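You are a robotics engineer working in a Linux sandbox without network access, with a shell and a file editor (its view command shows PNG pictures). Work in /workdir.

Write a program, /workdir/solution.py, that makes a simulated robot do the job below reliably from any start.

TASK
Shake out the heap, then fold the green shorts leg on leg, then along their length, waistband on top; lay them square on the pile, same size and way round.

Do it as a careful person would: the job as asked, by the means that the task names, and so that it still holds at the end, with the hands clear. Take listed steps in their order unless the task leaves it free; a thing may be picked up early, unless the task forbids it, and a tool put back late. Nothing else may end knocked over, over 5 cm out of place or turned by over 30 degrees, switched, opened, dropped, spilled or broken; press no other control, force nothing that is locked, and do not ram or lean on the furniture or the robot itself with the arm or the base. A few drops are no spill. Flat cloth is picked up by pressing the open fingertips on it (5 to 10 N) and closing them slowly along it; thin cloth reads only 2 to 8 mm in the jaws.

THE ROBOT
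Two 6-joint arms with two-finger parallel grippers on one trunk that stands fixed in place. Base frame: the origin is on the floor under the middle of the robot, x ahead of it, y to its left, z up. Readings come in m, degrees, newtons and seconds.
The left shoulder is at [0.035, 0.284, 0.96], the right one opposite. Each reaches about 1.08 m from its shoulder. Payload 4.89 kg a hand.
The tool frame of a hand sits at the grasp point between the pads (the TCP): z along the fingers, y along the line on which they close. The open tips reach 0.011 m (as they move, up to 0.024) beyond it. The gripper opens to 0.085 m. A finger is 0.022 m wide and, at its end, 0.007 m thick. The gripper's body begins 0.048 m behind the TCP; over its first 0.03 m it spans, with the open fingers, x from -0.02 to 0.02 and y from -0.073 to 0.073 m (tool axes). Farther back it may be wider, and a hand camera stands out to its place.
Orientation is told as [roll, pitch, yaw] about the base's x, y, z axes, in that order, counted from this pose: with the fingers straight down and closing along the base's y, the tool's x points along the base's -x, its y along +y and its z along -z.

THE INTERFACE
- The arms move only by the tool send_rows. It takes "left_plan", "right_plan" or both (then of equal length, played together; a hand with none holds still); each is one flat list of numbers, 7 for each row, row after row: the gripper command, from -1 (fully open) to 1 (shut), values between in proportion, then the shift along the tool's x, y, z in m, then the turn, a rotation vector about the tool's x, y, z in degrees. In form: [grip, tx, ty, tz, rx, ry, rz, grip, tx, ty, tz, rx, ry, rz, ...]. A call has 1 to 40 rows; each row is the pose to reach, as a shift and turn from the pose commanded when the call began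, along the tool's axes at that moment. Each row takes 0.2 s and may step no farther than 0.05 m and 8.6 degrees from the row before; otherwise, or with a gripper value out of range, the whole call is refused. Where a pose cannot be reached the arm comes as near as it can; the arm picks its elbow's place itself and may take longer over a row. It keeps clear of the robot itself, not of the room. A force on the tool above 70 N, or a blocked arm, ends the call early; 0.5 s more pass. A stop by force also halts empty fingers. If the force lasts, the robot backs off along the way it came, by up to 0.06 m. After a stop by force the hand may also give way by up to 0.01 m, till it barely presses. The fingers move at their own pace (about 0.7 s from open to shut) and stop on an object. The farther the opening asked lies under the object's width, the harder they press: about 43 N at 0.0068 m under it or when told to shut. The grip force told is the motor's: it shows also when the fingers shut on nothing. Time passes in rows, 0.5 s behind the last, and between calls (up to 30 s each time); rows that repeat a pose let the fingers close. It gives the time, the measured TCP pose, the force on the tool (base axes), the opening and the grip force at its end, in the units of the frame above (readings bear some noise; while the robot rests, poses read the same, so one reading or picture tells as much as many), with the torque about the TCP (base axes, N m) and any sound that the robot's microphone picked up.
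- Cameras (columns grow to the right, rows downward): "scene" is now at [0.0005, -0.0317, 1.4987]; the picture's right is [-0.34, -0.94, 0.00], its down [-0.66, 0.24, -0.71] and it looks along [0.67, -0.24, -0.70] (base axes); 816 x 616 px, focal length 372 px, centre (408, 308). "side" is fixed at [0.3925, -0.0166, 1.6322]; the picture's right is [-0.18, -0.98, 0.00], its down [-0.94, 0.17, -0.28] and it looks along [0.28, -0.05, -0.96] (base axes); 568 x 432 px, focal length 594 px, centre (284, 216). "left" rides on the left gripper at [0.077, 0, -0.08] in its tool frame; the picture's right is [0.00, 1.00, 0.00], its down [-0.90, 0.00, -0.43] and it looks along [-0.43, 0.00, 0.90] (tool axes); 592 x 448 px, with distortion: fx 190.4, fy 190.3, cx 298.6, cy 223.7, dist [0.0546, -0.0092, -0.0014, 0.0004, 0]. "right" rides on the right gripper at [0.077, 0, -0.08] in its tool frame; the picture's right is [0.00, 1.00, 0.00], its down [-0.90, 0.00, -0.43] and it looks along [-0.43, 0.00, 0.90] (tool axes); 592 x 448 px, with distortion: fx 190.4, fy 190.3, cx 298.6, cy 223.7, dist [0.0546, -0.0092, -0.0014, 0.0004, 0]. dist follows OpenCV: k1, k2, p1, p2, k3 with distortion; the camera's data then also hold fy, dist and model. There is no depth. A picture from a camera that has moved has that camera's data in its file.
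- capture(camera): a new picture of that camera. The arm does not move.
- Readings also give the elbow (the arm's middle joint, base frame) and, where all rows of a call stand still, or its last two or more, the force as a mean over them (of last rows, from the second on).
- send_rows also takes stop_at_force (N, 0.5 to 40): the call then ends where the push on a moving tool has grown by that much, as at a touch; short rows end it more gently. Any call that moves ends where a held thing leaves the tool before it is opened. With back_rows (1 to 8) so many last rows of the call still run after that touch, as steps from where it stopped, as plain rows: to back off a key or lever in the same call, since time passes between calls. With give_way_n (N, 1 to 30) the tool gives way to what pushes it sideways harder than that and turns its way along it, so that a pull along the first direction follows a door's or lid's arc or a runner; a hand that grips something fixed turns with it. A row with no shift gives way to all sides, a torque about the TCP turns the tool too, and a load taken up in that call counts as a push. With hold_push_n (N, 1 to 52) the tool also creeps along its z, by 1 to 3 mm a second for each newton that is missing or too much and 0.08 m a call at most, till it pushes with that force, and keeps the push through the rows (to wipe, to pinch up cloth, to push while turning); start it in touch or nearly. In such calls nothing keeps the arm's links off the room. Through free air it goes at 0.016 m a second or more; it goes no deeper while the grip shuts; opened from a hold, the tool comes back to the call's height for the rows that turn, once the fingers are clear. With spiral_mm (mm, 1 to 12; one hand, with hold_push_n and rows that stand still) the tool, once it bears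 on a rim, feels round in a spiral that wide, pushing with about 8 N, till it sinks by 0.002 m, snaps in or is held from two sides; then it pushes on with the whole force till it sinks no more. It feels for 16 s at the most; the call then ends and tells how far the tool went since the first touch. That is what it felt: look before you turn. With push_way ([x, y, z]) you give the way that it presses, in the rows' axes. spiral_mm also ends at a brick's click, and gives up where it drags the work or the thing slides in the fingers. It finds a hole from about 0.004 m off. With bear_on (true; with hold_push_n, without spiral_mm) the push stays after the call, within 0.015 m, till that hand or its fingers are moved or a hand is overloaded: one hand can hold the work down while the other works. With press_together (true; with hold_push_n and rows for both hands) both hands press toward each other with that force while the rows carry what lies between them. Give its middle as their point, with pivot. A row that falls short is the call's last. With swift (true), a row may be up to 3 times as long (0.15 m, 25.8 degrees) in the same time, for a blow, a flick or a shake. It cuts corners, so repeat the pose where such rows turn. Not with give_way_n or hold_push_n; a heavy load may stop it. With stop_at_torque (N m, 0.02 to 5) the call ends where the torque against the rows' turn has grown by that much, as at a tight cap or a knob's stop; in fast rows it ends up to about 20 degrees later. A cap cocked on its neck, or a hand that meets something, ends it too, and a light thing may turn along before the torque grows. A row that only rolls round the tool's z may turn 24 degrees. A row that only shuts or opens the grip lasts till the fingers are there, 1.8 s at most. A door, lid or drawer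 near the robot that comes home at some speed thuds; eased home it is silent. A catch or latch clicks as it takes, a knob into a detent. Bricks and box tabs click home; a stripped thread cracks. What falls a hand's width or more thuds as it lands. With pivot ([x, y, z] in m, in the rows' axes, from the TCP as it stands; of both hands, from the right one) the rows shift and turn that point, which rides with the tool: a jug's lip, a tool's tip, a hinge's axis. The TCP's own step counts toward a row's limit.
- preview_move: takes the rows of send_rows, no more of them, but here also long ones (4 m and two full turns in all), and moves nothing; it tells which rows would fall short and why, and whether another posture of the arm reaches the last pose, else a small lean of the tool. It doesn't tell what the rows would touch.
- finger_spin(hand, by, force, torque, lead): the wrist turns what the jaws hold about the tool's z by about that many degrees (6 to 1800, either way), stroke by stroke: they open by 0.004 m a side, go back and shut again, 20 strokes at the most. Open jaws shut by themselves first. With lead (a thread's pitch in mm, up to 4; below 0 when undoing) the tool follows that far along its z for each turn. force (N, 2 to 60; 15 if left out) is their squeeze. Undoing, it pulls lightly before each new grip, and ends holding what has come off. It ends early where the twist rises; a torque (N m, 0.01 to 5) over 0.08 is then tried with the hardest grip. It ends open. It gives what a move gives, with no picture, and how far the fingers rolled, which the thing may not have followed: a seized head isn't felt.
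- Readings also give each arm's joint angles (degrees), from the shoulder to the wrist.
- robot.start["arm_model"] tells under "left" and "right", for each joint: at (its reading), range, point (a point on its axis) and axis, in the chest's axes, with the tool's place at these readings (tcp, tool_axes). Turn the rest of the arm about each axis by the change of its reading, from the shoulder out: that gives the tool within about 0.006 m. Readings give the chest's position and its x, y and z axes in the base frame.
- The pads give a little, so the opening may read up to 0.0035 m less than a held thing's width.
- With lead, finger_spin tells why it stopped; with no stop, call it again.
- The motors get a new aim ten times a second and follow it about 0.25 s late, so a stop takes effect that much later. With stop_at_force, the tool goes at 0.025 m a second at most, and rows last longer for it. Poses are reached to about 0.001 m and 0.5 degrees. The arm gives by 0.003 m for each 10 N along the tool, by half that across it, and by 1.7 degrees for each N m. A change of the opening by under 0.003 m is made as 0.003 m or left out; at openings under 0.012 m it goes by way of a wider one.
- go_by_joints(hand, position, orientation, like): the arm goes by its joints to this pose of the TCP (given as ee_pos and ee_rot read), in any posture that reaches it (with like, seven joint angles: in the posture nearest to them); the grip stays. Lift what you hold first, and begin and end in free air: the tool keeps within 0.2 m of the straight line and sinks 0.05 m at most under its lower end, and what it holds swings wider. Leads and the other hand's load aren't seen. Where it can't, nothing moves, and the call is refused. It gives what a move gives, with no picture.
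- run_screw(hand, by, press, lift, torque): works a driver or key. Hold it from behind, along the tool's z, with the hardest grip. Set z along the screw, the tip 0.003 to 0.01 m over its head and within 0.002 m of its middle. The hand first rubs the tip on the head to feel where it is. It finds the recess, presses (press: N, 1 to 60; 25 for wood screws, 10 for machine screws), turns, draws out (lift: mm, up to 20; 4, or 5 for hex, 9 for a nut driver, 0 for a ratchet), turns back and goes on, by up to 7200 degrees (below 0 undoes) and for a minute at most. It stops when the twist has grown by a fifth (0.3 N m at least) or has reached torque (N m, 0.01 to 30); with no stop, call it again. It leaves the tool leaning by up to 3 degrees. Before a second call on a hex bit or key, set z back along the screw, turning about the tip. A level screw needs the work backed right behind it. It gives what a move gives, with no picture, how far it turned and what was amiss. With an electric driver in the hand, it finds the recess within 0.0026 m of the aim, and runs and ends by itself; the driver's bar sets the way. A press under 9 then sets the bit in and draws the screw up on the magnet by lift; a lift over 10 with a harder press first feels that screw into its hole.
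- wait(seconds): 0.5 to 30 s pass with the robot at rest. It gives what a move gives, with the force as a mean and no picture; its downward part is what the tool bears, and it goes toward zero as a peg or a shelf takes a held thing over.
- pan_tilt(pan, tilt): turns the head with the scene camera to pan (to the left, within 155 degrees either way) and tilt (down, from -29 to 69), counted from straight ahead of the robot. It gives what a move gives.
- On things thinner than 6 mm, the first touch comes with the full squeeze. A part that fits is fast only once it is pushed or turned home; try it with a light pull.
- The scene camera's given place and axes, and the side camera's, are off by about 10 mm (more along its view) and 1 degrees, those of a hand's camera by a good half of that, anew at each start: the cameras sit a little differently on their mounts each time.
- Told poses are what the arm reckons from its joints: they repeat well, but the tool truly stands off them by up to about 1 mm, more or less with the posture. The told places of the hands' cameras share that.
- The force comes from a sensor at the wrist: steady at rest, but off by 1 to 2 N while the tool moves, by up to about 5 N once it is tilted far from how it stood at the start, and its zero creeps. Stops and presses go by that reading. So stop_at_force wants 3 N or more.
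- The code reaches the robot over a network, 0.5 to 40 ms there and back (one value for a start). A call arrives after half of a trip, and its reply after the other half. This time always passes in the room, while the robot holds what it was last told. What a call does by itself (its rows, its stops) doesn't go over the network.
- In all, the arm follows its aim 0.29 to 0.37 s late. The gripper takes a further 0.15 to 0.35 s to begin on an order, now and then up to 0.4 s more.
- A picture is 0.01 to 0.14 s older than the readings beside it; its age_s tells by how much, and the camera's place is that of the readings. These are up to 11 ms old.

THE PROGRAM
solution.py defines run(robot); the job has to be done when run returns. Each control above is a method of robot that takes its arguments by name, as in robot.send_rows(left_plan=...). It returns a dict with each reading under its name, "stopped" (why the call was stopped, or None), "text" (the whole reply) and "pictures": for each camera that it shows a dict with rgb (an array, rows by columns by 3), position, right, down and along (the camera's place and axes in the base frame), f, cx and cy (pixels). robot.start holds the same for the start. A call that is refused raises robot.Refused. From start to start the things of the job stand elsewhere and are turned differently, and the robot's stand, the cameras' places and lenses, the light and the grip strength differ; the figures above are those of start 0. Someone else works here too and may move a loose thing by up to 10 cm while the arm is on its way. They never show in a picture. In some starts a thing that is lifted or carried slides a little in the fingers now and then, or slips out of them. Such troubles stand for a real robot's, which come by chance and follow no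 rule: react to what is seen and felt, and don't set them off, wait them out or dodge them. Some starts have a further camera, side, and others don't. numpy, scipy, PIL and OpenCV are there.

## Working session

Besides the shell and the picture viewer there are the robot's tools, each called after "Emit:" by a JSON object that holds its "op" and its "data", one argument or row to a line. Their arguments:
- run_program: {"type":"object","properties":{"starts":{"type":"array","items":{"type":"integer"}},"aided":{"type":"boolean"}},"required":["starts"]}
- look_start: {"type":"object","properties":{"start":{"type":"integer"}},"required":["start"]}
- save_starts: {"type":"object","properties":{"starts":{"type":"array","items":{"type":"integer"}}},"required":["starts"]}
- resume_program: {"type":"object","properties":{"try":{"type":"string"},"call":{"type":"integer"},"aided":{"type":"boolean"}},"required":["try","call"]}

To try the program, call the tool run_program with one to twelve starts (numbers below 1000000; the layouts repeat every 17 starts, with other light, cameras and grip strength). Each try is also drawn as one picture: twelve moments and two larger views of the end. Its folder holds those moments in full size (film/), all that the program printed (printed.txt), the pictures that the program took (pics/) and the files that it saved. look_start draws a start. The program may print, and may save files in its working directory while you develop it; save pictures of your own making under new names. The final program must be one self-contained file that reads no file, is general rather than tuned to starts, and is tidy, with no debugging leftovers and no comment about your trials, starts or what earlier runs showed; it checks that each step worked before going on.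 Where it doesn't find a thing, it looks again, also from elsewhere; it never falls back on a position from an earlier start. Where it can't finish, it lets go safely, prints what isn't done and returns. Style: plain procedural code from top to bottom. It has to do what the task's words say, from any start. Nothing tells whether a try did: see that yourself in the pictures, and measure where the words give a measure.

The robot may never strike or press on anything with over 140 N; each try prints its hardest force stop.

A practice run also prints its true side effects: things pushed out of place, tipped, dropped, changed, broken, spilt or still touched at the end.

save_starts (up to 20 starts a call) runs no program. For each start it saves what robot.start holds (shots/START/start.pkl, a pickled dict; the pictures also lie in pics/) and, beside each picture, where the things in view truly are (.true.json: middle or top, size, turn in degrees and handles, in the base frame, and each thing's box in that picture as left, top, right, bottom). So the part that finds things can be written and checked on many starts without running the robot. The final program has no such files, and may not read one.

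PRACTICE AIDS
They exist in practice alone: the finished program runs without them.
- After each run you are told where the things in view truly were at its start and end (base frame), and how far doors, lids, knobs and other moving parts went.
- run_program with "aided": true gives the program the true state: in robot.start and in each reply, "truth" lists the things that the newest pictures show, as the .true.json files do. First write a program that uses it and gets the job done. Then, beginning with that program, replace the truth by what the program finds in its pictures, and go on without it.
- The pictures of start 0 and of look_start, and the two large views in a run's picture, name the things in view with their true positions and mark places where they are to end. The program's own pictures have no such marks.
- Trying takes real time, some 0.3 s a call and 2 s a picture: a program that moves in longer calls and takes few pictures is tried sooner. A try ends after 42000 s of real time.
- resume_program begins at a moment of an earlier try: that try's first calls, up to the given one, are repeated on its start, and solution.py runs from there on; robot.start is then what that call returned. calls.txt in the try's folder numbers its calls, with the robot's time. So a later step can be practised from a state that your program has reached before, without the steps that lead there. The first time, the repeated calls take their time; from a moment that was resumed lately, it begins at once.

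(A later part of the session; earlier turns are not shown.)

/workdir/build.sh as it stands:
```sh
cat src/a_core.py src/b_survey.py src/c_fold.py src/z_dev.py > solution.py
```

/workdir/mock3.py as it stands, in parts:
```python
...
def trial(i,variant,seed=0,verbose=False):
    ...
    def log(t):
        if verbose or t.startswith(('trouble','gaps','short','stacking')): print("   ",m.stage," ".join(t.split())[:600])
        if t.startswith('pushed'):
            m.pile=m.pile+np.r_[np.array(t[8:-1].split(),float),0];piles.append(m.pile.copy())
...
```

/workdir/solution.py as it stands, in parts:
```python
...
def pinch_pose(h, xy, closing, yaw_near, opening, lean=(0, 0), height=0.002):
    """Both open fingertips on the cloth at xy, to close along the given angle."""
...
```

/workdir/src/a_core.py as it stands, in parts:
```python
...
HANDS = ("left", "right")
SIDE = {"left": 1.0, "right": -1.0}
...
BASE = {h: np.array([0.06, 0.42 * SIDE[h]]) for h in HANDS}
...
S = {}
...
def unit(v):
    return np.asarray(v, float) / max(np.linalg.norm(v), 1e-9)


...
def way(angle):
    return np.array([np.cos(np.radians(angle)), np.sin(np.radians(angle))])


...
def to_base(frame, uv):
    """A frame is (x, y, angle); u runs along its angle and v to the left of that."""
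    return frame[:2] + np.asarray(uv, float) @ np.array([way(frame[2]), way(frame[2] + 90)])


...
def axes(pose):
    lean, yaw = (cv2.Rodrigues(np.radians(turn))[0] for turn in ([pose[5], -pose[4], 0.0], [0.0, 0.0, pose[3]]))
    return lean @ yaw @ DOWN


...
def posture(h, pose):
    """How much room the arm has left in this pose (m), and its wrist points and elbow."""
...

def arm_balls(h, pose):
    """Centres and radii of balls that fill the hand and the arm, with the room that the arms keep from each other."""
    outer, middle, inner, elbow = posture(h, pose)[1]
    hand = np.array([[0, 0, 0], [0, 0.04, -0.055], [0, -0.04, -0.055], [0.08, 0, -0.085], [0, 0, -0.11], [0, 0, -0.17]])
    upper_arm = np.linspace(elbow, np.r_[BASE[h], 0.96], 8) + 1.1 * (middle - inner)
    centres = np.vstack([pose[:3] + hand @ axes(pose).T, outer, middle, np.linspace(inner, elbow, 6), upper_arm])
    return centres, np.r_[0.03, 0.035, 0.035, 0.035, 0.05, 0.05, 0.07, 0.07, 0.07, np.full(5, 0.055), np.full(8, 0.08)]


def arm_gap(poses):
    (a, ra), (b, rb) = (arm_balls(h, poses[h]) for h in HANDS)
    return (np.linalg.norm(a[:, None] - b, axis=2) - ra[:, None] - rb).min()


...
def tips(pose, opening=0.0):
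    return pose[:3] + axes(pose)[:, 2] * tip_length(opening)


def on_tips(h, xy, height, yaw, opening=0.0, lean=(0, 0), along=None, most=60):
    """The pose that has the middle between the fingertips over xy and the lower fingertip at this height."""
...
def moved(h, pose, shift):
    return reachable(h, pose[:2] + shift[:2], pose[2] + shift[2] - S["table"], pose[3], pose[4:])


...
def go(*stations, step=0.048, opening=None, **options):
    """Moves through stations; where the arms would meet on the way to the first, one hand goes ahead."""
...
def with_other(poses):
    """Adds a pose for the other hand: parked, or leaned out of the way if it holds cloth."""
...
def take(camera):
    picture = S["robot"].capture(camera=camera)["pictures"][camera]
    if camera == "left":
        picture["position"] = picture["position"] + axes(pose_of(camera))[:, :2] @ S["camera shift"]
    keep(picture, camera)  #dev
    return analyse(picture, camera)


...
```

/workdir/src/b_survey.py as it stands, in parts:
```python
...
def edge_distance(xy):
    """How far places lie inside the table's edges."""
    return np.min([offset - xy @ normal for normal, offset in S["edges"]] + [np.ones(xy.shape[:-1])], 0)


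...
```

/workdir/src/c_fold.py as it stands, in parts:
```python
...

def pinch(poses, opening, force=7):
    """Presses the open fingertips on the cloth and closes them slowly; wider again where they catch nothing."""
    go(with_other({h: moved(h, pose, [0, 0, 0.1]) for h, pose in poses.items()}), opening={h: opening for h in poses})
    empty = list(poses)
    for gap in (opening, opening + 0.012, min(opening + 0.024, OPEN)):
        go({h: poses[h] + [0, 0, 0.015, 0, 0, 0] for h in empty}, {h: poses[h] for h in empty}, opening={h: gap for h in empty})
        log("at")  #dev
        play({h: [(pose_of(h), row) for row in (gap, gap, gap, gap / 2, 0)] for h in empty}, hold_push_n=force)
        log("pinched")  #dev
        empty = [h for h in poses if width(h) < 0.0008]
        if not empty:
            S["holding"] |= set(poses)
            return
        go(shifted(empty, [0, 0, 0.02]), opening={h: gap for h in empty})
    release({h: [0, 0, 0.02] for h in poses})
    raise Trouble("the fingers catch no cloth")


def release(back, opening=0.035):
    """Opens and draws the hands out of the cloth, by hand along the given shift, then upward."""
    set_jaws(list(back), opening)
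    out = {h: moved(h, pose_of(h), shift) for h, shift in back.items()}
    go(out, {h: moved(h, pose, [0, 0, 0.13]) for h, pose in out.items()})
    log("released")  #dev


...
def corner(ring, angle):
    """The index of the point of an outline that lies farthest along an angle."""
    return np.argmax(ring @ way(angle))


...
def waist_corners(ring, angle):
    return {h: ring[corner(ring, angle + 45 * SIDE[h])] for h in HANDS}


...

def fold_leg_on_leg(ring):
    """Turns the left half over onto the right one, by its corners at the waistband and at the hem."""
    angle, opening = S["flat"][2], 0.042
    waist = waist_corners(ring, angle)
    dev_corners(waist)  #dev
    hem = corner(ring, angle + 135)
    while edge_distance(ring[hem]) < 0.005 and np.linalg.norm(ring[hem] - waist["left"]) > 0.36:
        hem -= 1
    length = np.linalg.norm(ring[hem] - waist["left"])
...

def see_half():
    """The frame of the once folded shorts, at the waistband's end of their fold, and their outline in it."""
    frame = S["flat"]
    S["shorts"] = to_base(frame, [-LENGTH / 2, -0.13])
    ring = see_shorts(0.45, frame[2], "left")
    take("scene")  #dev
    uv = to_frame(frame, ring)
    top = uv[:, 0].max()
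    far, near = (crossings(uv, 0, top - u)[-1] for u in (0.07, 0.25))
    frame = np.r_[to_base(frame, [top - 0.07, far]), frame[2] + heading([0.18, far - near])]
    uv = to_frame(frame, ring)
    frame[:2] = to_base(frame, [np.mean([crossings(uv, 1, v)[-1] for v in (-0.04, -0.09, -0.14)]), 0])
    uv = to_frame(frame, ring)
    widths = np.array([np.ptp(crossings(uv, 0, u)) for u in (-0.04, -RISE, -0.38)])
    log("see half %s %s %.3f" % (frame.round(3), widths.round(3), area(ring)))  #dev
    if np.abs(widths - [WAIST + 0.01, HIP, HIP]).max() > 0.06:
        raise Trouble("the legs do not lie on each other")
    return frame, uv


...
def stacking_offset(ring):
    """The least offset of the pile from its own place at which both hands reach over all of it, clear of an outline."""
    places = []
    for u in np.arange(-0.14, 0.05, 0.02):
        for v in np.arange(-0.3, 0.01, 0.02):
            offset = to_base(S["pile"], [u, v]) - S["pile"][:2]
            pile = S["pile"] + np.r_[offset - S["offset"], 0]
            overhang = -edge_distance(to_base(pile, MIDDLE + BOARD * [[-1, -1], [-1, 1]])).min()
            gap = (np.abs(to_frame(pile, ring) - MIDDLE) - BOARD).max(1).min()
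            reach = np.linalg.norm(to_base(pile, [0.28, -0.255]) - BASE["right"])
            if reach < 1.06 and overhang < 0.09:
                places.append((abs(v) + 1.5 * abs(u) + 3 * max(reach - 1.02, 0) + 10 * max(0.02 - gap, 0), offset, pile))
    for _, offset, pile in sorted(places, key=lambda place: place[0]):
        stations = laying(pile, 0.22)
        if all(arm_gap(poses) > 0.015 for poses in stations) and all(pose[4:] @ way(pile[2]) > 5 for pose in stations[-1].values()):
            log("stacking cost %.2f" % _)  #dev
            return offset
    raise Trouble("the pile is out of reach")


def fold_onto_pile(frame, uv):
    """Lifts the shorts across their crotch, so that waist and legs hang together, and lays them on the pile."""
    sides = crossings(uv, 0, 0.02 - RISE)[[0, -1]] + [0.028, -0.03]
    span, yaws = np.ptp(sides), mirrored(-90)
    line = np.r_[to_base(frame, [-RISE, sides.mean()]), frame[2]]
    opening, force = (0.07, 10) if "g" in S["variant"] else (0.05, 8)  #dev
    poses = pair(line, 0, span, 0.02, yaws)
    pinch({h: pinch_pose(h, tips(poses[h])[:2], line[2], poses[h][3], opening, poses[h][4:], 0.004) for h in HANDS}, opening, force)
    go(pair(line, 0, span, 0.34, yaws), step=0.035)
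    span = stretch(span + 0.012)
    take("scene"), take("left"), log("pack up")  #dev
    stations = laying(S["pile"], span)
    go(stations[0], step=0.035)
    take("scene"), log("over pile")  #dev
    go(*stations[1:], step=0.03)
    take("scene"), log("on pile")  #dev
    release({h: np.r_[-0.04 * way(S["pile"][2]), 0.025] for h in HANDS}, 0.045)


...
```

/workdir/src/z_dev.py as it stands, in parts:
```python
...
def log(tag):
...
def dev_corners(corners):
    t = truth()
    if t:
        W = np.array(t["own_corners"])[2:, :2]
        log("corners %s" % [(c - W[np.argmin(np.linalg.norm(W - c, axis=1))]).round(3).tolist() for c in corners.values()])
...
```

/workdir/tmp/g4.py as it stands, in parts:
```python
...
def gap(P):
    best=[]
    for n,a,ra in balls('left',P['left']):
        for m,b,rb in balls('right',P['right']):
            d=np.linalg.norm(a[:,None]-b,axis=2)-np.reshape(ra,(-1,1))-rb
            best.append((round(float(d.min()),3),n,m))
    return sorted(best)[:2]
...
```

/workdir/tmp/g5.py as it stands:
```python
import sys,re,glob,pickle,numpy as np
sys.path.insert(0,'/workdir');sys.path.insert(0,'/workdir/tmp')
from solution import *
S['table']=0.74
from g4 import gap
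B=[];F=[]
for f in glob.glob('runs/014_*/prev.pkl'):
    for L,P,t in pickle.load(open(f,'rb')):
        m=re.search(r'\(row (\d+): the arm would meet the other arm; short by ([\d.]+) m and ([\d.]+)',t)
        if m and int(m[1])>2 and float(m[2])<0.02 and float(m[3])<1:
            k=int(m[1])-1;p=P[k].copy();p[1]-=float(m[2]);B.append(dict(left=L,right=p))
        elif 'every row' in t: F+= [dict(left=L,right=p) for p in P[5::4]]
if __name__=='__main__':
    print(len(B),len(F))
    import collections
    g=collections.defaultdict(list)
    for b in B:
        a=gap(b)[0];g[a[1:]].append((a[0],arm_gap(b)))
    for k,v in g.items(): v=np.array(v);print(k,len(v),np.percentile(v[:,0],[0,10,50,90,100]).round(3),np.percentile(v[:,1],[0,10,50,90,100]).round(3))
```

```bash
cd /workdir; cat > tmp/g7.py <<'E'
from g5 import *
from scipy.optimize import least_squares
def pts(h,pose):
    outer,middle,inner,elbow=posture(h,pose)[1]
    return outer,middle,inner,elbow,(middle-inner)/0.127,np.r_[BASE[h],0.96],pose[:3],axes(pose)
rows=[]
for b in B:
    a=gap(b)[0]
    if a[1] in('up','elb'):
        o,m,i,e,n,sh,p,R=pts('left',b['left']);o2,m2,i2,e2,n2,_,p2,R2=pts('right',b['right'])
        ax=(e-sh)/0.425;up=np.cross(n,ax)
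        top=o2-0.02*R2[:,2]
        rows.append([(top-sh)@ax,(top-sh)@n,(top-sh)@up,np.degrees(np.arcsin(ax[2])),a[0],R2[:,2]@n, (top-sh)[2]])
rows=np.array(rows)
im=np.full((700,1400,3),255,np.uint8)
for r in rows:
    c=cv2.applyColorMap(np.uint8([[np.clip((r[4]+.005)/.06*255,0,255)]]),cv2.COLORMAP_JET)[0,0].tolist()
    cv2.circle(im,(int(350+r[1]*1000),int(350-r[2]*1000)),4,c,-1)
    cv2.circle(im,(int(750+r[0]*1000),int(350-r[2]*1000)),4,c,-1)
cv2.circle(im,(350+138,350),50,(0,0,0));cv2.circle(im,(350,350),38,(0,0,0));cv2.rectangle(im,(750,300),(750+425,400),(0,0,0))
cv2.imwrite('tmp/a.png',im)
E
python tmp/g7.py
```

```text
(no output)
```

View /workdir/tmp/a.png

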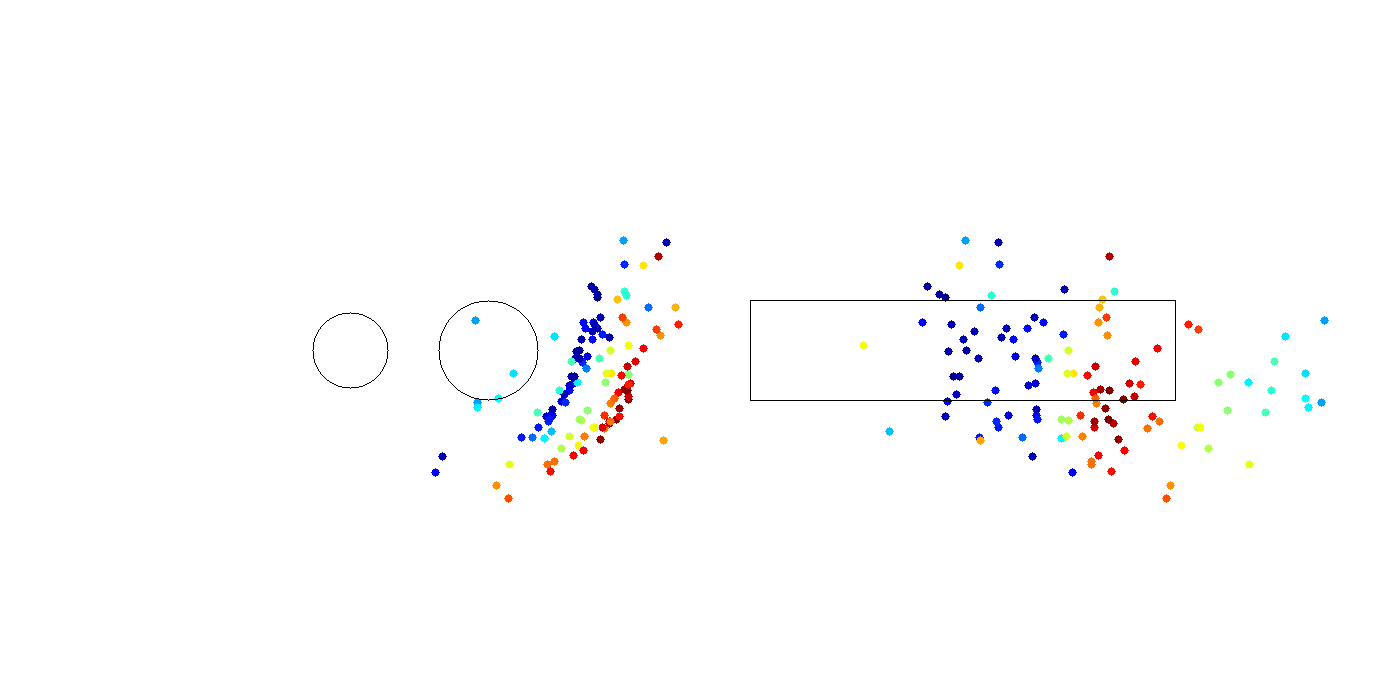

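```bash
cd /workdir; cat > tmp/g6.py <<'E'
from g5 import *
from scipy.optimize import least_squares
def pts(h,pose):
    outer,middle,inner,elbow=posture(h,pose)[1]
    return outer,middle,inner,elbow,(middle-inner)/0.127,np.r_[BASE[h],0.96],pose[:3],axes(pose)
B=[b for b in B if gap(b)[0][1:]!=('hand','hand')]
PB=[{h:pts(h,b[h]) for h in HANDS} for b in B];PF=[{h:pts(h,b[h]) for h in HANDS} for b in F]
def model(P,q):
    outer,middle,inner,elbow,n,sh,p,R=P
    hand=np.array([[0,0,0],[0,0.04,-0.055],[0,-0.04,-0.055],[0.08,0,-0.085],[0,0,-0.08],[0,0,-0.13],[0,0,-0.18],[0,0,-0.242-q[13]]])
    c=np.vstack([p+hand@R.T,np.linspace(outer,middle,3)[1:],np.linspace(middle,inner,3)[1:],np.linspace(inner,elbow,9)[1:],sh+q[0]*(elbow-sh)+q[1]*n,np.linspace(elbow+q[2]*n,sh+q[2]*n,14)])
    r=np.r_[q[3],q[4],q[4],q[5],q[6],q[6],q[7],q[12],[q[8]]*4,[q[9]]*8,q[10],[q[11]]*14]
    return c,r
def g(P,q,w=False):
    (a,ra),(b,rb)=model(P['left'],q),model(P['right'],q)
    d=np.linalg.norm(a[:,None]-b,axis=2)-ra[:,None]-rb
    return np.unravel_index(d.argmin(),d.shape) if w else d.min()
q0=np.array([.88,.135,.135,.02,.03,.03,.045,.05,.05,.04,.1,.045,.05,0.01])
r=least_squares(lambda q:np.r_[[g(P,q) for P in PB],[min(g(P,q),0) for P in PF],.1*(q-q0)],q0,loss='soft_l1',f_scale=.005)
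e=np.array([g(P,r.x) for P in PB]);print(r.x.round(3),np.percentile(e,[0,5,25,50,75,95,100]).round(3),min(g(P,r.x) for P in PF))
np.set_printoptions(suppress=True)
for P,b,x in sorted(zip(PB,B,e),key=lambda t:t[2])[::-12]: print(round(x,3),[int(i) for i in g(P,r.x,True)],b['left'].round(2),b['right'].round(2))
E
cd /workdir; python tmp/g6.py
```

```text
[0.926 0.16  0.139 0.018 0.03  0.03  0.056 0.046 0.05  0.041 0.078 0.042
 0.048 0.025] [-0.025 -0.008 -0.003 -0.     0.003  0.015  0.049] -0.027633758782372286
0.049 [33, 1] [  0.35   0.37   0.86 -89.19  -4.21 -33.41] [ 0.29  0.27  0.95 88.68  0.34 14.86]
0.014 [9, 5] [ 0.72  0.49  0.86 -2.41  6.59 -0.48] [ 0.55  0.39  0.94 47.23  9.01  9.74]
0.008 [9, 6] [   0.55    0.4     0.86 -114.81   -3.33   -6.72] [ 0.39  0.39  0.92 37.29  6.2   4.72]
0.003 [20, 7] [  0.96   0.12   0.86 -42.94  12.35  -4.22] [ 0.32  0.16  0.86 88.75  0.31 14.26]
0.003 [27, 5] [  0.96   0.12   0.86 -42.94  12.35  -4.22] [ 0.31  0.23  0.89 53.3  25.7  34.49]
0.002 [28, 7] [  0.87   0.2    0.86 -33.2    1.56  -0.9 ] [ 0.3   0.32  0.86 57.86 20.88 33.23]
0.001 [8, 1] [ 0.72  0.43  0.86  7.12 29.6   3.42] [ 0.6   0.31  0.99 54.26  6.47  8.99]
0.0 [20, 9] [  0.96   0.12   0.86 -42.94  12.35  -4.22] [ 0.56  0.21  0.94 64.38  0.78  1.63]
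-0.0 [26, 7] [  0.73   0.35   0.86 -33.9    3.82  -2.57] [ 0.3   0.3   0.88 62.37  6.1  11.65]
-0.001 [20, 7] [  0.78   0.4    0.86 -20.05  31.69 -12.04] [ 0.29  0.25  0.93 82.98  0.33  2.67]
-0.001 [20, 5] [  0.93   0.15   0.86 -18.38   5.    -1.13] [ 0.48  0.23  0.93 80.77  6.07 37.36]
-0.002 [28, 7] [ 0.72  0.43  0.86  7.12 29.6   3.42] [ 0.28  0.26  0.89 26.35 16.7   8.27]
-0.003 [28, 6] [  0.93   0.15   0.86 -18.38   5.    -1.13] [ 0.29  0.21  0.87 27.04 28.21 14.4 ]
-0.004 [15, 7] [  0.73   0.35   0.86 -33.9    3.82  -2.57] [ 0.47  0.4   0.9  49.79  3.39  4.01]
-0.006 [20, 7] [  0.9    0.29   0.86 -20.72  17.55  -6.74] [ 0.36  0.27  0.84 92.71 -0.34  7.1 ]
-0.009 [9, 5] [ 0.7   0.36  0.86 -5.89  5.7  -0.29] [ 0.56  0.28  0.93 79.22  1.85  9.7 ]
```

```bash
cd /workdir; python - <<'E'
s=open('src/a_core.py').read()
old=s[s.index('def arm_balls'):s.index('def arm_gap')]
new='''def arm_balls(h, pose):
    """Centres and radii of balls that fill the hand and the arm, with the room that the arms keep from each other."""
    outer, middle, inner, elbow = posture(h, pose)[1]
    shoulder, inward = np.r_[BASE[h], 0.96], unit(middle - inner)
    hand = np.array([[0, 0, 0], [0, 0.04, -0.055], [0, -0.04, -0.055], [0.08, 0, -0.085], [0, 0, -0.08], [0, 0, -0.13],
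                     [0, 0, -0.18], [0, 0, -0.267]])
    centres = np.vstack([pose[:3] + hand @ axes(pose).T, np.linspace(outer, middle, 3)[1:], np.linspace(middle, inner, 3)[1:],
                         np.linspace(inner, elbow, 9)[1:], np.linspace(shoulder, elbow, 12) + 0.139 * inward,
                         elbow + 0.075 * (shoulder - elbow) + 0.16 * inward])
    return centres, np.repeat([0.025, 0.036, 0.06, 0.056, 0.048, 0.085], [1, 3, 2, 6, 20, 1])


'''
s=s.replace(old,new)
open('src/a_core.py','w').write(s)
E
sh build.sh; python tmp/g4.py | awk 'NR%2==1' | cut -c1-12; cat > tmp/g8.py <<'E'
import sys,numpy as np
sys.path.insert(0,'/workdir')
from solution import *
S['table']=0.74
FR={0:(.92,.13,10),1:(.94,.17,5),2:(.96,.08,0),3:(.94,.11,5),4:(.83,.13,20),6:(.94,.05,-5),7:(.95,.14,5),11:(.85,.17,25),13:(.78,.38,20),14:(.98,.11,0),15:(.85,.24,10),16:(.98,.1,0)}
def path(f,slants,leans):
    f=np.array(f,float);angle=f[2]
    starts={'left':to_base(f,[0,.19]),'right':to_base(f,[-.45,.29])};ends={'left':to_base(f,[0,-.19]),'right':to_base(f,[-.45,-.29])}
    inward={'left':-90-slants[0],'right':-90+slants[1]}
    for h in HANDS: starts[h]=starts[h]+.028*way(angle+inward[h]);ends[h]=ends[h]+.044*way(angle-inward[h])
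    yaws={h:angle+inward[h]+90 for h in HANDS}
    try: poses={h:pinch_pose(h,starts[h],yaws[h]-90,yaws[h],.042,l*way(yaws[h])) for h,l in zip(HANDS,leans)}
    except Trouble: return [-1,-1,-1],0
    out={h:way(angle-inward[h]+180) for h in HANDS};st=[]
    for share,rise in((0.1,0.3),(0.3,0.65),(0.5,0.85),(0.7,0.65),(0.9,0.25),(1,0)):
        lean={h:share*20*out[h]+(1-share)*poses[h][4:] for h in HANDS}
        st.append({h:on_tips(h,starts[h]+share*(ends[h]-starts[h]),0.01+rise*np.linalg.norm(ends[h]-starts[h])/2,angle+(inward[h]+90)*(1-2*share),0.026*share,lean[h],most=50) for h in HANDS})
    return [arm_gap(poses),arm_gap({h:poses[h]+[0,0,.04,0,0,0] for h in HANDS}),min(map(arm_gap,st))],[round(np.hypot(*poses[h][4:])) for h in HANDS]
if __name__=='__main__':
  for k,f in FR.items():
    print(k,f)
    for sl in((40,40),(0,0),(40,90)):
        print('   ',sl,*['%s%s'%(l,(np.array(g)*100).round().astype(int)) for g,l in [path(f,sl,le) for le in((0,0),(0,20),(20,20),(20,35),(35,35))]])
E
python tmp/g8.py
```

```text
1 -0.013 [(0
3 -0.014 [(0
4 -0.015 [(0
6 -0.013 [(0
7 -0.013 [(0
13 -0.01 [(0
14 -0.015 [(
15 -0.016 [(
16 -0.017 [(
0 (0.92, 0.13, 10)
    (40, 40) [0, 0][ 1 -1 -4] [0, 20][ 1 -2 -5] [20, 20][ 5  3 -1] [20, 35][7 6 3] [35, 35][8 6 4]
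    (0, 0) [0, 0][-1 -3 -7] [0, 20][-2 -4 -7] [20, 20][ 1  0 -8] [20, 35][ 0 -2 -7] [35, 35][ 0 -2 -7]
    (40, 90) [0, 0][ 2 -1 -5] [0, 20][3 1 0] [20, 20][7 6 4] [20, 35][12 11  9] [35, 35][10 10 10]
1 (0.94, 0.17, 5)
    (40, 40) [0, 5][ 0 -2 -7] [0, 20][-1 -3 -8] [20, 20][ 3  1 -3] [20, 35][ 4  3 -3] [35, 35][ 4  3 -2]
    (0, 0) [0, 5][-2 -5 -9] [0, 20][ -1  -4 -12] [20, 20][  3   1 -11] [20, 35][  3   1 -12] [35, 35][  4   2 -11]
    (40, 90) [0, 15][ 2  0 -4] [0, 20][ 1  0 -3] [20, 20][5 4 2] [20, 35][9 8 6] [35, 35][9 8 7]
2 (0.96, 0.08, 0)
    (40, 40) [0, 0][-6 -7 -9] [0, 20][ -6  -8 -10] [20, 20][ 0 -2 -5] [20, 35][ 2  0 -4] [35, 35][ 3  2 -2]
    (0, 0) [5, 0][ -6  -8 -11] [5, 20][ -3  -6 -10] [20, 20][ 2  0 -9] [20, 35][  3   1 -10] [35, 35][  3   2 -11]
    (40, 90) [0, 5][-5 -6 -7] [0, 20][-2 -4 -4] [20, 20][4 4 2] [20, 35][8 7 6] [35, 35][9 8 7]
3 (0.94, 0.11, 5)
    (40, 40) [0, 0][-2 -4 -7] [0, 20][-3 -5 -9] [20, 20][ 2  0 -3] [20, 35][ 6  4 -1] [35, 35][6 5 1]
    (0, 0) [0, 0][ -4  -7 -10] [0, 20][-2 -4 -9] [20, 20][ 2  1 -9] [20, 35][  1  -1 -11] [35, 35][  2   0 -11]
    (40, 90) [0, 0][-1 -3 -7] [0, 20][ 0 -1 -2] [20, 20][5 4 3] [20, 35][10  9  7] [35, 35][10  9  8]
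4 (0.83, 0.13, 20)
    (40, 40) [0, 0][5 3 1] [0, 20][7 6 5] [20, 20][8 8 7] [20, 35][13 12 11] [35, 35][12 12 11]
    (0, 0) [0, 0][3 2 0] [0, 20][1 0 2] [20, 20][2 1 2] [20, 35][2 2 4] [35, 35][2 1 3]
    (40, 90) [0, 0][4 3 0] [0, 20][10  8  6] [20, 20][12 11  9] [20, 35][15 15 14] [35, 35][11 11 11]
6 (0.94, 0.05, -5)
    (40, 40) [0, 5][ -5  -7 -10] [0, 20][ -5  -6 -10] [20, 20][ 0 -1 -5] [20, 35][ 2  0 -5] [35, 35][ 3  1 -4]
    (0, 0) [5, 0][ -5  -7 -10] [5, 20][ -4  -6 -11] [20, 20][  2   0 -10] [20, 35][  4   1 -12] [35, 35][  4   2 -12]
    (40, 90) [0, 10][-4 -5 -7] [0, 20][-2 -4 -5] [20, 20][4 4 1] [20, 35][7 6 5] [35, 35][8 7 6]
7 (0.95, 0.14, 5)
    (40, 40) [0, 0][-2 -4 -8] [0, 20][-3 -5 -9] [20, 20][ 2  0 -4] [20, 35][ 5  3 -2] [35, 35][5 4 0]
    (0, 0) [0, 0][ -5  -7 -12] [0, 20][-2 -4 -9] [20, 20][ 3  1 -9] [20, 35][  2   1 -13] [35, 35][  3   1 -12]
    (40, 90) [0, 10][-1 -3 -6] [0, 20][ 0 -1 -3] [20, 20][5 4 3] [20, 35][9 8 6] [35, 35][9 9 8]
11 (0.85, 0.17, 25)
    (40, 40) [0, 0][6 4 2] [0, 20][9 8 6] [20, 20][10  9  9] [20, 35][15 14 13] [35, 35][14 14 13]
    (0, 0) [0, 0][4 3 1] [0, 20][3 2 4] [20, 20][4 3 3] [20, 35][5 4 6] [35, 35][4 3 5]
    (40, 90) [0, 0][5 4 1] [0, 20][11  9  7] [20, 20][13 11 10] [20, 35][15 15 14] [35, 35][11 11 11]
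13 (0.78, 0.38, 20)
    (40, 40) [0, 10][-2 -3 -5] [0, 20][-3 -5 -5] [20, 20][-4 -5 -4] [20, 35][-5 -6 -6] [35, 35][-6 -7 -7]
    (0, 0) [0, 5][-3 -4 -9] [0, 20][-5 -6 -9] [20, 20][-5 -6 -9] [20, 35][-5 -6 -8] [35, 35][-5 -6 -8]
    (40, 90) [0, 15][ 1  0 -1] [0, 20][2 1 0] [20, 20][2 0 1] [20, 35][6 5 5] [35, 35][5 4 5]
14 (0.98, 0.11, 0)
    (40, 40) [5, 10][ -4  -7 -10] [5, 20][-5 -6 -9] [20, 20][-1 -2 -5] [20, 35][ 1 -2 -6] [35, 35][ 2  0 -4]
    (0, 0) [10, 10][ -4  -6 -13] [10, 20][ -3  -5 -10] [20, 20][ 1 -1 -8] [20, 35][  4   1 -10] [35, 35][  4   2 -12]
    (40, 90) [5, 15][-2 -4 -5] [5, 20][-1 -3 -4] [20, 20][4 3 0] [20, 35][7 6 5] [35, 35][8 7 7]
15 (0.85, 0.24, 10)
    (40, 40) [0, 0][ 3  2 -5] [0, 20][ 2  0 -6] [20, 20][ 2  1 -4] [20, 35][ 1 -1 -3] [35, 35][ 0 -1 -2]
    (0, 0) [0, 0][ 1 -1 -9] [0, 20][ -1  -4 -10] [20, 20][ 0 -2 -9] [20, 35][-1 -4 -9] [35, 35][-1 -4 -8]
    (40, 90) [0, 10][ 5  3 -2] [0, 20][7 5 0] [20, 20][8 7 3] [20, 35][11 10  7] [35, 35][9 9 7]
16 (0.98, 0.1, 0)
    (40, 40) [5, 5][-5 -7 -9] [5, 20][-5 -7 -9] [20, 20][-1 -3 -5] [20, 35][ 1 -2 -6] [35, 35][ 2  0 -4]
    (0, 0) [10, 5][ -5  -7 -12] [10, 20][ -3  -5 -10] [20, 20][ 1 -1 -7] [20, 35][  3   1 -10] [35, 35][  4   2 -11]
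    (40, 90) [5, 15][-2 -4 -5] [5, 20][-1 -3 -4] [20, 20][4 3 1] [20, 35][7 6 5] [35, 35][8 7 7]
```

```bash
cd /workdir; python - <<'E'
import re,glob,numpy as np
for f in sorted(glob.glob('runs/0*/log.txt')):
    if f<'runs/006' or f>'runs/013': continue
    for l in open(f):
        if l.startswith('[pinched'):
            for m in re.finditer(r'\| (\w) (\[.*?\]) f (\[.*?\]) w ([\d.]+)',l):
                p=eval(m[2]);w=float(m[4])
                if len(p)==6 and p[2]<.79 and w<.03 and np.hypot(p[4],p[5])>14: print(f[5:16],m[1],round(np.hypot(p[4],p[5])),w,m[3])
E
```

```text
008_start16 l 20 0.0 [1.9, 0.3, 9.5]
008_start4/ l 14 0.0072 [0.4, 2.5, 10.3]
008_start5/ r 15 0.0036 [-0.5, -0.9, 7.0]
008_start5/ l 30 0.0029 [-2.6, 1.1, 7.7]
010_start0/ l 22 0.004 [1.0, 0.7, 7.2]
010_start0/ r 22 0.0068 [-0.2, 0.9, 8.0]
010_start1/ l 22 0.004 [3.5, -2.1, 8.0]
010_start1/ r 22 0.0063 [0.9, -0.1, 7.7]
010_start1/ l 16 0.0116 [4.4, 0.0, 11.1]
010_start1/ r 16 0.004 [-0.3, 1.0, 8.0]
010_start13 l 22 0.006 [0.2, -0.4, 7.6]
010_start13 r 22 0.0087 [0.4, 2.7, 7.8]
010_start16 l 23 0.0063 [2.6, 0.0, 8.0]
010_start16 r 23 0.0097 [1.6, 0.9, 8.6]
010_start3/ l 22 0.0062 [2.0, 0.8, 7.0]
010_start3/ r 22 0.014 [-2.0, 2.6, 8.5]
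010_start5/ l 31 0.0048 [0.6, 0.2, 8.5]
```

```bash
cd /workdir; python - <<'E'
s=open('src/c_fold.py').read()
old=s[s.index('def fold_leg_on_leg'):s.index('def see_half')]
new='''def turning_over(poses, ends, yaws, leans):
    """The stations of an arc from the pinching poses to the given places, turns and leans."""
    stations = []
    for share, rise in ((0.1, 0.25), (0.3, 0.65), (0.5, 0.85), (0.7, 0.65), (0.9, 0.25), (1, 0.08), (1, 0)):
        station = {}
        for h, pose in poses.items():
            line = ends[h] - tips(pose)[:2]
            station[h] = on_tips(h, ends[h] - (1 - share) * line, 0.01 + rise * np.linalg.norm(line) / 2, pose[3] + share * (yaws[h] - pose[3]),
                                 0.026 * share, pose[4:] + share ** 2 * (leans[h] - pose[4:]), most=50)
        stations.append(station)
    return stations


def fold_leg_on_leg(ring):
    """Turns the left half over onto the right one, by its corners at the waistband and at the hem."""
    angle, opening = S["flat"][2], 0.042
    waist = waist_corners(ring, angle)
    dev_corners(waist)  #dev
    hem = corner(ring, angle + 135)
    while edge_distance(ring[hem]) < 0.005 and np.linalg.norm(ring[hem] - waist["left"]) > 0.36:
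        hem -= 1
    length = np.linalg.norm(ring[hem] - waist["left"])
    other_hem = waist["right"] + length * unit(ring[corner(ring, angle - 135)] - waist["right"])
    slant = 0 if "v" in S["variant"] else 40  #dev
    starts = {"left": to_base(np.r_[waist["left"], angle], [-0.018, -0.022]), "right": to_base(np.r_[ring[hem], angle], [0.03, -0.016])}
    ends = {"left": to_base(np.r_[waist["right"], angle], [-0.026, 0.033]), "right": to_base(np.r_[other_hem, angle], [0.03, 0.03])}
    yaws = {"left": angle - slant, "right": angle + 90}
    end_yaws = {"left": angle + slant, "right": angle + (0 if "y" in S["variant"] else 90)}  #dev
    out = {"left": way(angle - 90 + slant), "right": way(angle - 90)}
    end_leans = {h: (-30 if "r" in S["variant"] else 15) * out[h] for h in HANDS}  #dev
    plans = []
    for leans in ((10, 15), (20, 20), (20, 30), (25, 37)):
        poses = {h: pinch_pose(h, starts[h], yaws[h] - 90, yaws[h], opening, lean * way(yaws[h])) for h, lean in zip(HANDS, leans)}
        stations = turning_over(poses, ends, end_yaws, end_leans)
        plans.append((min(0.035, *map(arm_gap, [poses] + stations)), poses, stations))
    _, poses, stations = max(plans, key=lambda plan: plan[0])
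    log("fold plan %s" % [round(float(plan[0]), 3) for plan in plans])  #dev
    pinch(poses, opening, hover=0.05)
    go(*stations, step=0.04)
    take("scene"), take("left"), take("right"), log("folded")  #dev
    if "n" in S["variant"]: release({h: np.r_[0.01 * out[h], 0.03] for h in HANDS}, 0.05)  #dev
    else:  #dev
        release({h: np.r_[0.055 * out[h], 0] for h in HANDS}, 0.026)


'''
s=s.replace(old,new)
s=s.replace("def pinch(poses, opening, force=7):","def pinch(poses, opening, force=7, hover=0.1):").replace("go(with_other({h: moved(h, pose, [0, 0, 0.1]) for h, pose in poses.items()}), opening={h: opening for h in poses})","go(with_other({h: moved(h, pose, [0, 0, hover]) for h, pose in poses.items()}), opening={h: opening for h in poses})")
open('src/c_fold.py','w').write(s)
s=open('mock3.py').read()
s=s.replace("'stacking'))","'fold plan'))").replace('[:600]','[:330]')
open('mock3.py','w').write(s)
E
sh build.sh; (python mock3.py 0,1,2,3,4,5,6,7,8 t > tmp/m1.txt 2>&1 & python mock3.py 9,10,11,12,13,14,15,16 tyr > tmp/m2.txt 2>&1; wait); cat tmp/m1.txt tmp/m2.txt | cut -c1-330
```

```text
    fold_leg_on_leg fold plan [0.022, 0.035, 0.035, 0.035]
0 t t 200 calls 94 [16, 16, 29, 33, 97, 19, 13, 17] flat [ 0.92  0.13 10.  ] aside 0.00 offset [0. 0.] gaps {}
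    fold_leg_on_leg fold plan [0.011, 0.035, 0.035, 0.035]
1 t t 208 calls 99 [15, 26, 30, 33, 97, 19, 13, 17] flat [0.94 0.17 5.  ] aside 0.10 offset [0. 0.] gaps {'fold_leg': 0.03, 'fold_ont': 0.04}
    fold_leg_on_leg fold plan [-0.003, 0.035, 0.035, 0.035]
2 t t 211 calls 99 [16, 28, 29, 33, 97, 19, 13, 17] flat [0.96 0.08 0.  ] aside 0.20 offset [0. 0.] gaps {'fold_leg': 0.04}
    fold_leg_on_leg fold plan [0.011, 0.035, 0.035, 0.035]
3 t t 211 calls 99 [15, 29, 30, 33, 96, 19, 13, 17] flat [0.94 0.11 5.  ] aside 0.20 offset [0. 0.] gaps {'fold_leg': 0.04}
    fold_leg_on_leg fold plan [0.035, 0.035, 0.035, 0.035]
    fold_onto_pile gaps [ 0.02 0.02 -0.01 -0.04 -0.06] {'left': array([ 0.32, 0.43, 0.98, -105.79, -6.05, -30.28]), 'right': array([ 0.25, 0.2 , 0.97, 74.26, 31.47, 0.93])}
    fold_onto_pile gaps [ 0.02 0.02 0.02 -0.01 -0.04 -0.06] {'left': array([ 0.32, 0.43, 0.98, -105.79, -6.05, -30.28]), 'right': array([ 0.25, 0.2 , 0.97, 74.26, 31.47, 0.93])}
    fold_onto_pile gaps [ 0.01 0.01 0.02 -0.01 -0.04 -0.06] {'left': array([ 0.32, 0.43, 0.98, -105.79, -6.05, -30.28]), 'right': array([ 0.25, 0.2 , 0.97, 74.26, 31.47, 0.93])}
    fold_onto_pile trouble the arms would meet
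Not done: the arms would meet
4 t t 183 calls 87 [16, 17, 30, 33, 96, 19, 13] flat [ 0.83  0.13 20.  ] aside 0.00 offset [-0.07 -0.25] gaps {'fold_ont': 0.01}
    fold_leg_on_leg fold plan [0.018, 0.035, 0.035, 0.035]
5 t t 199 calls 94 [15, 15, 29, 33, 97, 19, 13, 18] flat [0.93 0.1  5.  ] aside 0.00 offset [0. 0.] gaps {}
    fold_leg_on_leg fold plan [-0.014, 0.024, 0.035, 0.035]
6 t t 222 calls 103 [15, 31, 30, 33, 97, 19, 13, 17] flat [ 0.94  0.05 -5.  ] aside 0.00 offset [0. 0.] gaps {'fold_leg': 0.05}
    fold_leg_on_leg fold plan [-0.002, 0.029, 0.035, 0.035]
7 t t 224 calls 104 [15, 41, 29, 33, 96, 19, 13, 17] flat [0.95 0.14 5.  ] aside 0.15 offset [ 0. -0.] gaps {}
    fold_leg_on_leg fold plan [0.02, 0.035, 0.035, 0.035]
8 t t 202 calls 94 [16, 15, 30, 33, 97, 18, 13, 17] flat [0.91 0.   0.  ] aside 0.00 offset [0. 0.] gaps {}
    fold_leg_on_leg fold plan [0.003, 0.035, 0.035, 0.035]
9 tyr t 210 calls 99 [16, 28, 29, 33, 96, 19, 13, 17] flat [0.94 0.12 5.  ] aside 0.20 offset [ 0. -0.] gaps {'fold_leg': 0.04}
    fold_leg_on_leg fold plan [0.035, 0.035, 0.035, 0.035]
10 tyr t 210 calls 99 [17, 28, 29, 32, 94, 19, 13, 17] flat [ 0.77  0.   25.  ] aside 0.15 offset [0. 0.] gaps {}
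    fold_leg_on_leg fold plan [0.035, 0.035, 0.035, 0.035]
    fold_onto_pile gaps [ 0.01 0.02 -0.01 -0.04 -0.06] {'left': array([ 0.32, 0.43, 0.98, -106.01, -6.04, -30.85]), 'right': array([ 0.24, 0.21, 0.97, 74.03, 31.5 , 0.9 ])}
    fold_onto_pile gaps [ 0.02 0.02 0.02 -0.01 -0.04 -0.06] {'left': array([ 0.32, 0.43, 0.98, -106.01, -6.04, -30.85]), 'right': array([ 0.24, 0.21, 0.97, 74.03, 31.5 , 0.9 ])}
    fold_onto_pile gaps [ 0.01 0.01 0.02 -0.01 -0.04 -0.06] {'left': array([ 0.32, 0.43, 0.98, -106.01, -6.04, -30.85]), 'right': array([ 0.24, 0.21, 0.97, 74.03, 31.5 , 0.9 ])}
    fold_onto_pile trouble the arms would meet
Not done: the arms would meet
11 tyr t 183 calls 87 [16, 16, 30, 33, 95, 19, 13] flat [ 0.85  0.17 25.  ] aside 0.00 offset [-0.09 -0.24] gaps {'fold_ont': 0.01}
    fold_leg_on_leg fold plan [0.035, 0.035, 0.035, 0.035]
12 tyr t 201 calls 94 [16, 15, 30, 33, 97, 19, 13, 18] flat [ 0.86  0.01 25.  ] aside 0.00 offset [0. 0.] gaps {}
    fold_leg_on_leg fold plan [0.009, 0.033, 0.035, 0.035]
    look trouble the pile is out of reach
Not done: the pile is out of reach
13 tyr t 152 calls 72 [16, 1, 30, 33, 97, 19, 13] flat [ 0.78  0.38 20.  ] aside 0.00 offset [0. 0.] gaps {'fold_leg': 0.05}
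    fold_leg_on_leg fold plan [0.005, 0.035, 0.035, 0.035]
14 tyr t 221 calls 104 [16, 27, 30, 34, 98, 19, 13, 17] flat [0.98 0.11 0.  ] aside 0.10 offset [0. 0.] gaps {'fold_leg': 0.04}
    fold_leg_on_leg fold plan [-0.001, 0.034, 0.035, 0.035]
15 tyr t 211 calls 99 [15, 28, 30, 33, 97, 18, 13, 17] flat [ 0.85  0.24 10.  ] aside 0.15 offset [-0. -0.] gaps {}
    fold_leg_on_leg fold plan [0.001, 0.035, 0.035, 0.035]
16 tyr t 202 calls 94 [15, 16, 30, 33, 97, 19, 13, 17] flat [0.98 0.1  0.  ] aside 0.00 offset [0. 0.] gaps {'fold_leg': 0.05}
```

```bash
cd /workdir; python - <<'E'
s=open('src/c_fold.py').read()
s=s.replace("""    go(out, {h: moved(h, pose, [0, 0, 0.13]) for h, pose in out.items()})
""","""    go(out, {h: moved(h, pose, [0, apart * SIDE[h], 0.12]) for h, pose in out.items()})
""").replace("def release(back, opening=0.035):","def release(back, opening=0.035, apart=0.0):")
s=s.replace("0.025] for h in HANDS}, 0.045)","0.025] for h in HANDS}, 0.045, 0.1)")
s=s.replace("""    for u in np.arange(-0.14, 0.05, 0.02):
        for v in np.arange(-0.3, 0.01, 0.02):""","""    for u in np.arange(-0.14, 0.17, 0.02):
        for v in np.arange(-0.36, 0.01, 0.02):""")
s=s.replace("""        if all(arm_gap(poses) > 0.015 for poses in stations) and all(pose[4:] @ way(pile[2]) > 5 for pose in stations[-1].values()):""",
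"""        stations.append({h: pose + np.r_[-0.04 * way(pile[2]), 0.025, 0, 0, 0] for h, pose in stations[-1].items()})
        if all(arm_gap(poses) > 0.012 for poses in stations) and all(pose[4:] @ way(pile[2]) > 5 for pose in stations[-1].values()):""")
open('src/c_fold.py','w').write(s)
s=open('mock3.py').read()
s=s.replace("'fold plan'))","'stacking'))")
open('mock3.py','w').write(s)
E
sh build.sh; (python mock3.py 4,11,13,15,10 t > tmp/m1.txt 2>&1 & python mock3.py 1,6,7,14,16 tyr > tmp/m2.txt 2>&1; wait); cat tmp/m1.txt tmp/m2.txt | cut -c1-330
```

```text
    look stacking cost 0.26
4 t t 202 calls 94 [16, 14, 30, 33, 96, 19, 13, 18] flat [ 0.83  0.13 20.  ] aside 0.00 offset [ 0. -0.] gaps {'fold_ont': 0.02}
    look stacking cost 0.23
11 t t 202 calls 94 [16, 14, 30, 33, 95, 19, 13, 18] flat [ 0.85  0.17 25.  ] aside 0.00 offset [0. 0.] gaps {'fold_ont': 0.02}
    look stacking cost 1.41
13 t t 222 calls 105 [16, 27, 30, 33, 97, 19, 13, 17] flat [ 0.78  0.38 20.  ] aside 0.00 offset [0. 0.] gaps {'fold_leg': 0.05, 'fold_ont': 0.02}
    look stacking cost 0.33
15 t t 212 calls 99 [15, 28, 30, 33, 97, 18, 13, 17] flat [ 0.85  0.24 10.  ] aside 0.15 offset [-0. -0.] gaps {}
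    look stacking cost 0.12
10 t t 211 calls 99 [17, 28, 29, 32, 94, 19, 13, 17] flat [ 0.77  0.   25.  ] aside 0.15 offset [0. 0.] gaps {}
    look stacking cost 0.10
1 tyr t 208 calls 99 [15, 26, 30, 33, 97, 19, 13, 17] flat [0.94 0.17 5.  ] aside 0.10 offset [0. 0.] gaps {'fold_leg': 0.04, 'fold_ont': 0.04}
    look stacking cost 0.42
6 tyr t 222 calls 103 [15, 31, 30, 33, 97, 19, 13, 18] flat [ 0.94  0.05 -5.  ] aside 0.00 offset [0. 0.] gaps {'fold_leg': 0.05}
    look stacking cost 0.23
7 tyr t 224 calls 104 [15, 41, 29, 33, 96, 19, 13, 18] flat [0.95 0.14 5.  ] aside 0.15 offset [ 0. -0.] gaps {}
    look stacking cost 0.39
14 tyr t 221 calls 104 [16, 27, 30, 34, 98, 19, 13, 17] flat [0.98 0.11 0.  ] aside 0.10 offset [0. 0.] gaps {'fold_leg': 0.04}
    look stacking cost 0.22
16 tyr t 201 calls 94 [15, 16, 30, 33, 97, 19, 13, 17] flat [0.98 0.1  0.  ] aside 0.00 offset [0. 0.] gaps {'fold_leg': 0.05}
```

```bash
cd /workdir; python mock3.py 13,4,11,15,6 t 0 v 2>&1 | grep "pushed\|stacking\|survey\|places" | cut -c1-250; python - <<'E'
import cv2
im=cv2.imread('tmp/a.png');cv2.imwrite('tmp/a.png',im)
E
```

```text
    survey stop force
    survey touched 0.7410
    survey pile [ 0.38 0.91 -6.94] 0.0015
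    survey pile [ 0.38 0.91 -6.84] 0.0015
    survey camera shift [ 0. -0.]
    survey survey level 0.79 pile [ 0.38 0.91 -6.84] edges [(0, 1.03), (180, -0.27), (-90, 0.0)] work [0.58 0.2 ]
    look places [(2.5, [0.78, 0.38, 20.0]), (3.3, [0.78, 0.39, 20.0]), (3.3, [0.77, 0.39, 20.0]), (3.4, [0.77, 0.39, 20.0]), (3.6, [0.77, 0.39, 20.0])]
    look stacking cost 1.41
    slide_pile pushed [ 0.08 -0.25]
    slide_pile pushed [ 0.05 -0.01]
    look pushed [-0.08 0.25]
    look pushed [-0.05 0.01]
    survey stop force
    survey touched 0.7410
    survey pile [ 0.41 0.7 -15.78] 0.0015
    survey pile [ 0.42 0.7 -15.63] 0.0016
    survey camera shift [ 0. -0.]
    survey survey level 0.77 pile [ 0.42 0.7 -15.63] edges [(0, 1.04), (180, -0.26), (-90, 0.32)] work [ 0.5 -0.1]
    look places [(0.4, [0.83, 0.13, 20.0]), (1.4, [0.83, 0.15, 20.0]), (1.6, [0.84, 0.16, 15.0]), (1.7, [0.84, 0.19, 15.0]), (1.9, [0.85, 0.2, 10.0])]
    look stacking cost 0.26
    slide_pile pushed [ 0.15 -0.06]
    look pushed [-0.15 0.06]
    survey stop force
    survey touched 0.7410
    survey pile [ 0.43 0.69 -16.15] 0.0016
    survey pile [ 0.43 0.69 -16.03] 0.0017
    survey camera shift [ 0. -0.]
    survey survey level 0.76 pile [ 0.43 0.69 -16.03] edges [(0, 1.08), (180, -0.3), (-90, 0.27)] work [ 0.51 -0.08]
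    look places [(0.9, [0.85, 0.17, 25.0]), (1.6, [0.85, 0.17, 20.0]), (1.6, [0.87, 0.16, 15.0]), (1.7, [0.88, 0.16, 10.0]), (1.9, [0.88, 0.18, 10.0])]
    look stacking cost 0.23
    slide_pile pushed [ 0.13 -0.06]
    look pushed [-0.13 0.06]
    survey stop force
    survey touched 0.7410
    survey pile [ 0.35 0.65 26.62] 0.0015
    survey pile [ 0.35 0.65 26.58] 0.0015
    survey camera shift [ 0. -0.]
    survey survey level 0.78 pile [ 0.35 0.65 26.58] edges [(0, 1.08), (180, -0.32), (-90, 0.14)] work [0.53 0.04]
    look places [(2.5, [0.92, 0.16, 5.0]), (2.4, [0.89, 0.18, 5.0]), (2.0, [0.88, 0.23, 10.0]), (1.9, [0.85, 0.24, 10.0]), (2.0, [0.85, 0.25, 10.0])]
    slide_pile pushed [-0.07 0.13]
    look stacking cost 0.33
    slide_pile pushed [ 0.07 -0.26]
    look pushed [-0.01 0.13]
    survey stop force
    survey touched 0.7410
    survey pile [ 0.54 0.68 16.74] 0.0016
    survey pile [ 0.54 0.67 16.81] 0.0015
    survey camera shift [ 0. -0.]
    survey survey level 0.77 pile [ 0.54 0.68 16.81] edges [(0, 1.26), (180, -0.45), (-90, 0.23)] work [0.69 0.02]
    look places [(1.2, [0.94, 0.05, -5.0]), (1.7, [0.94, 0.1, 0.0]), (1.7, [0.95, 0.14, 5.0]), (1.9, [0.94, 0.15, 5.0]), (2.1, [0.94, 0.15, 5.0])]
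    look stacking cost 0.42
    slide_pile pushed [-0.03 -0.22]
    slide_pile pushed [-0.05 -0.01]
    look pushed [0.03 0.21]
    look pushed [0.05 0.01]
```

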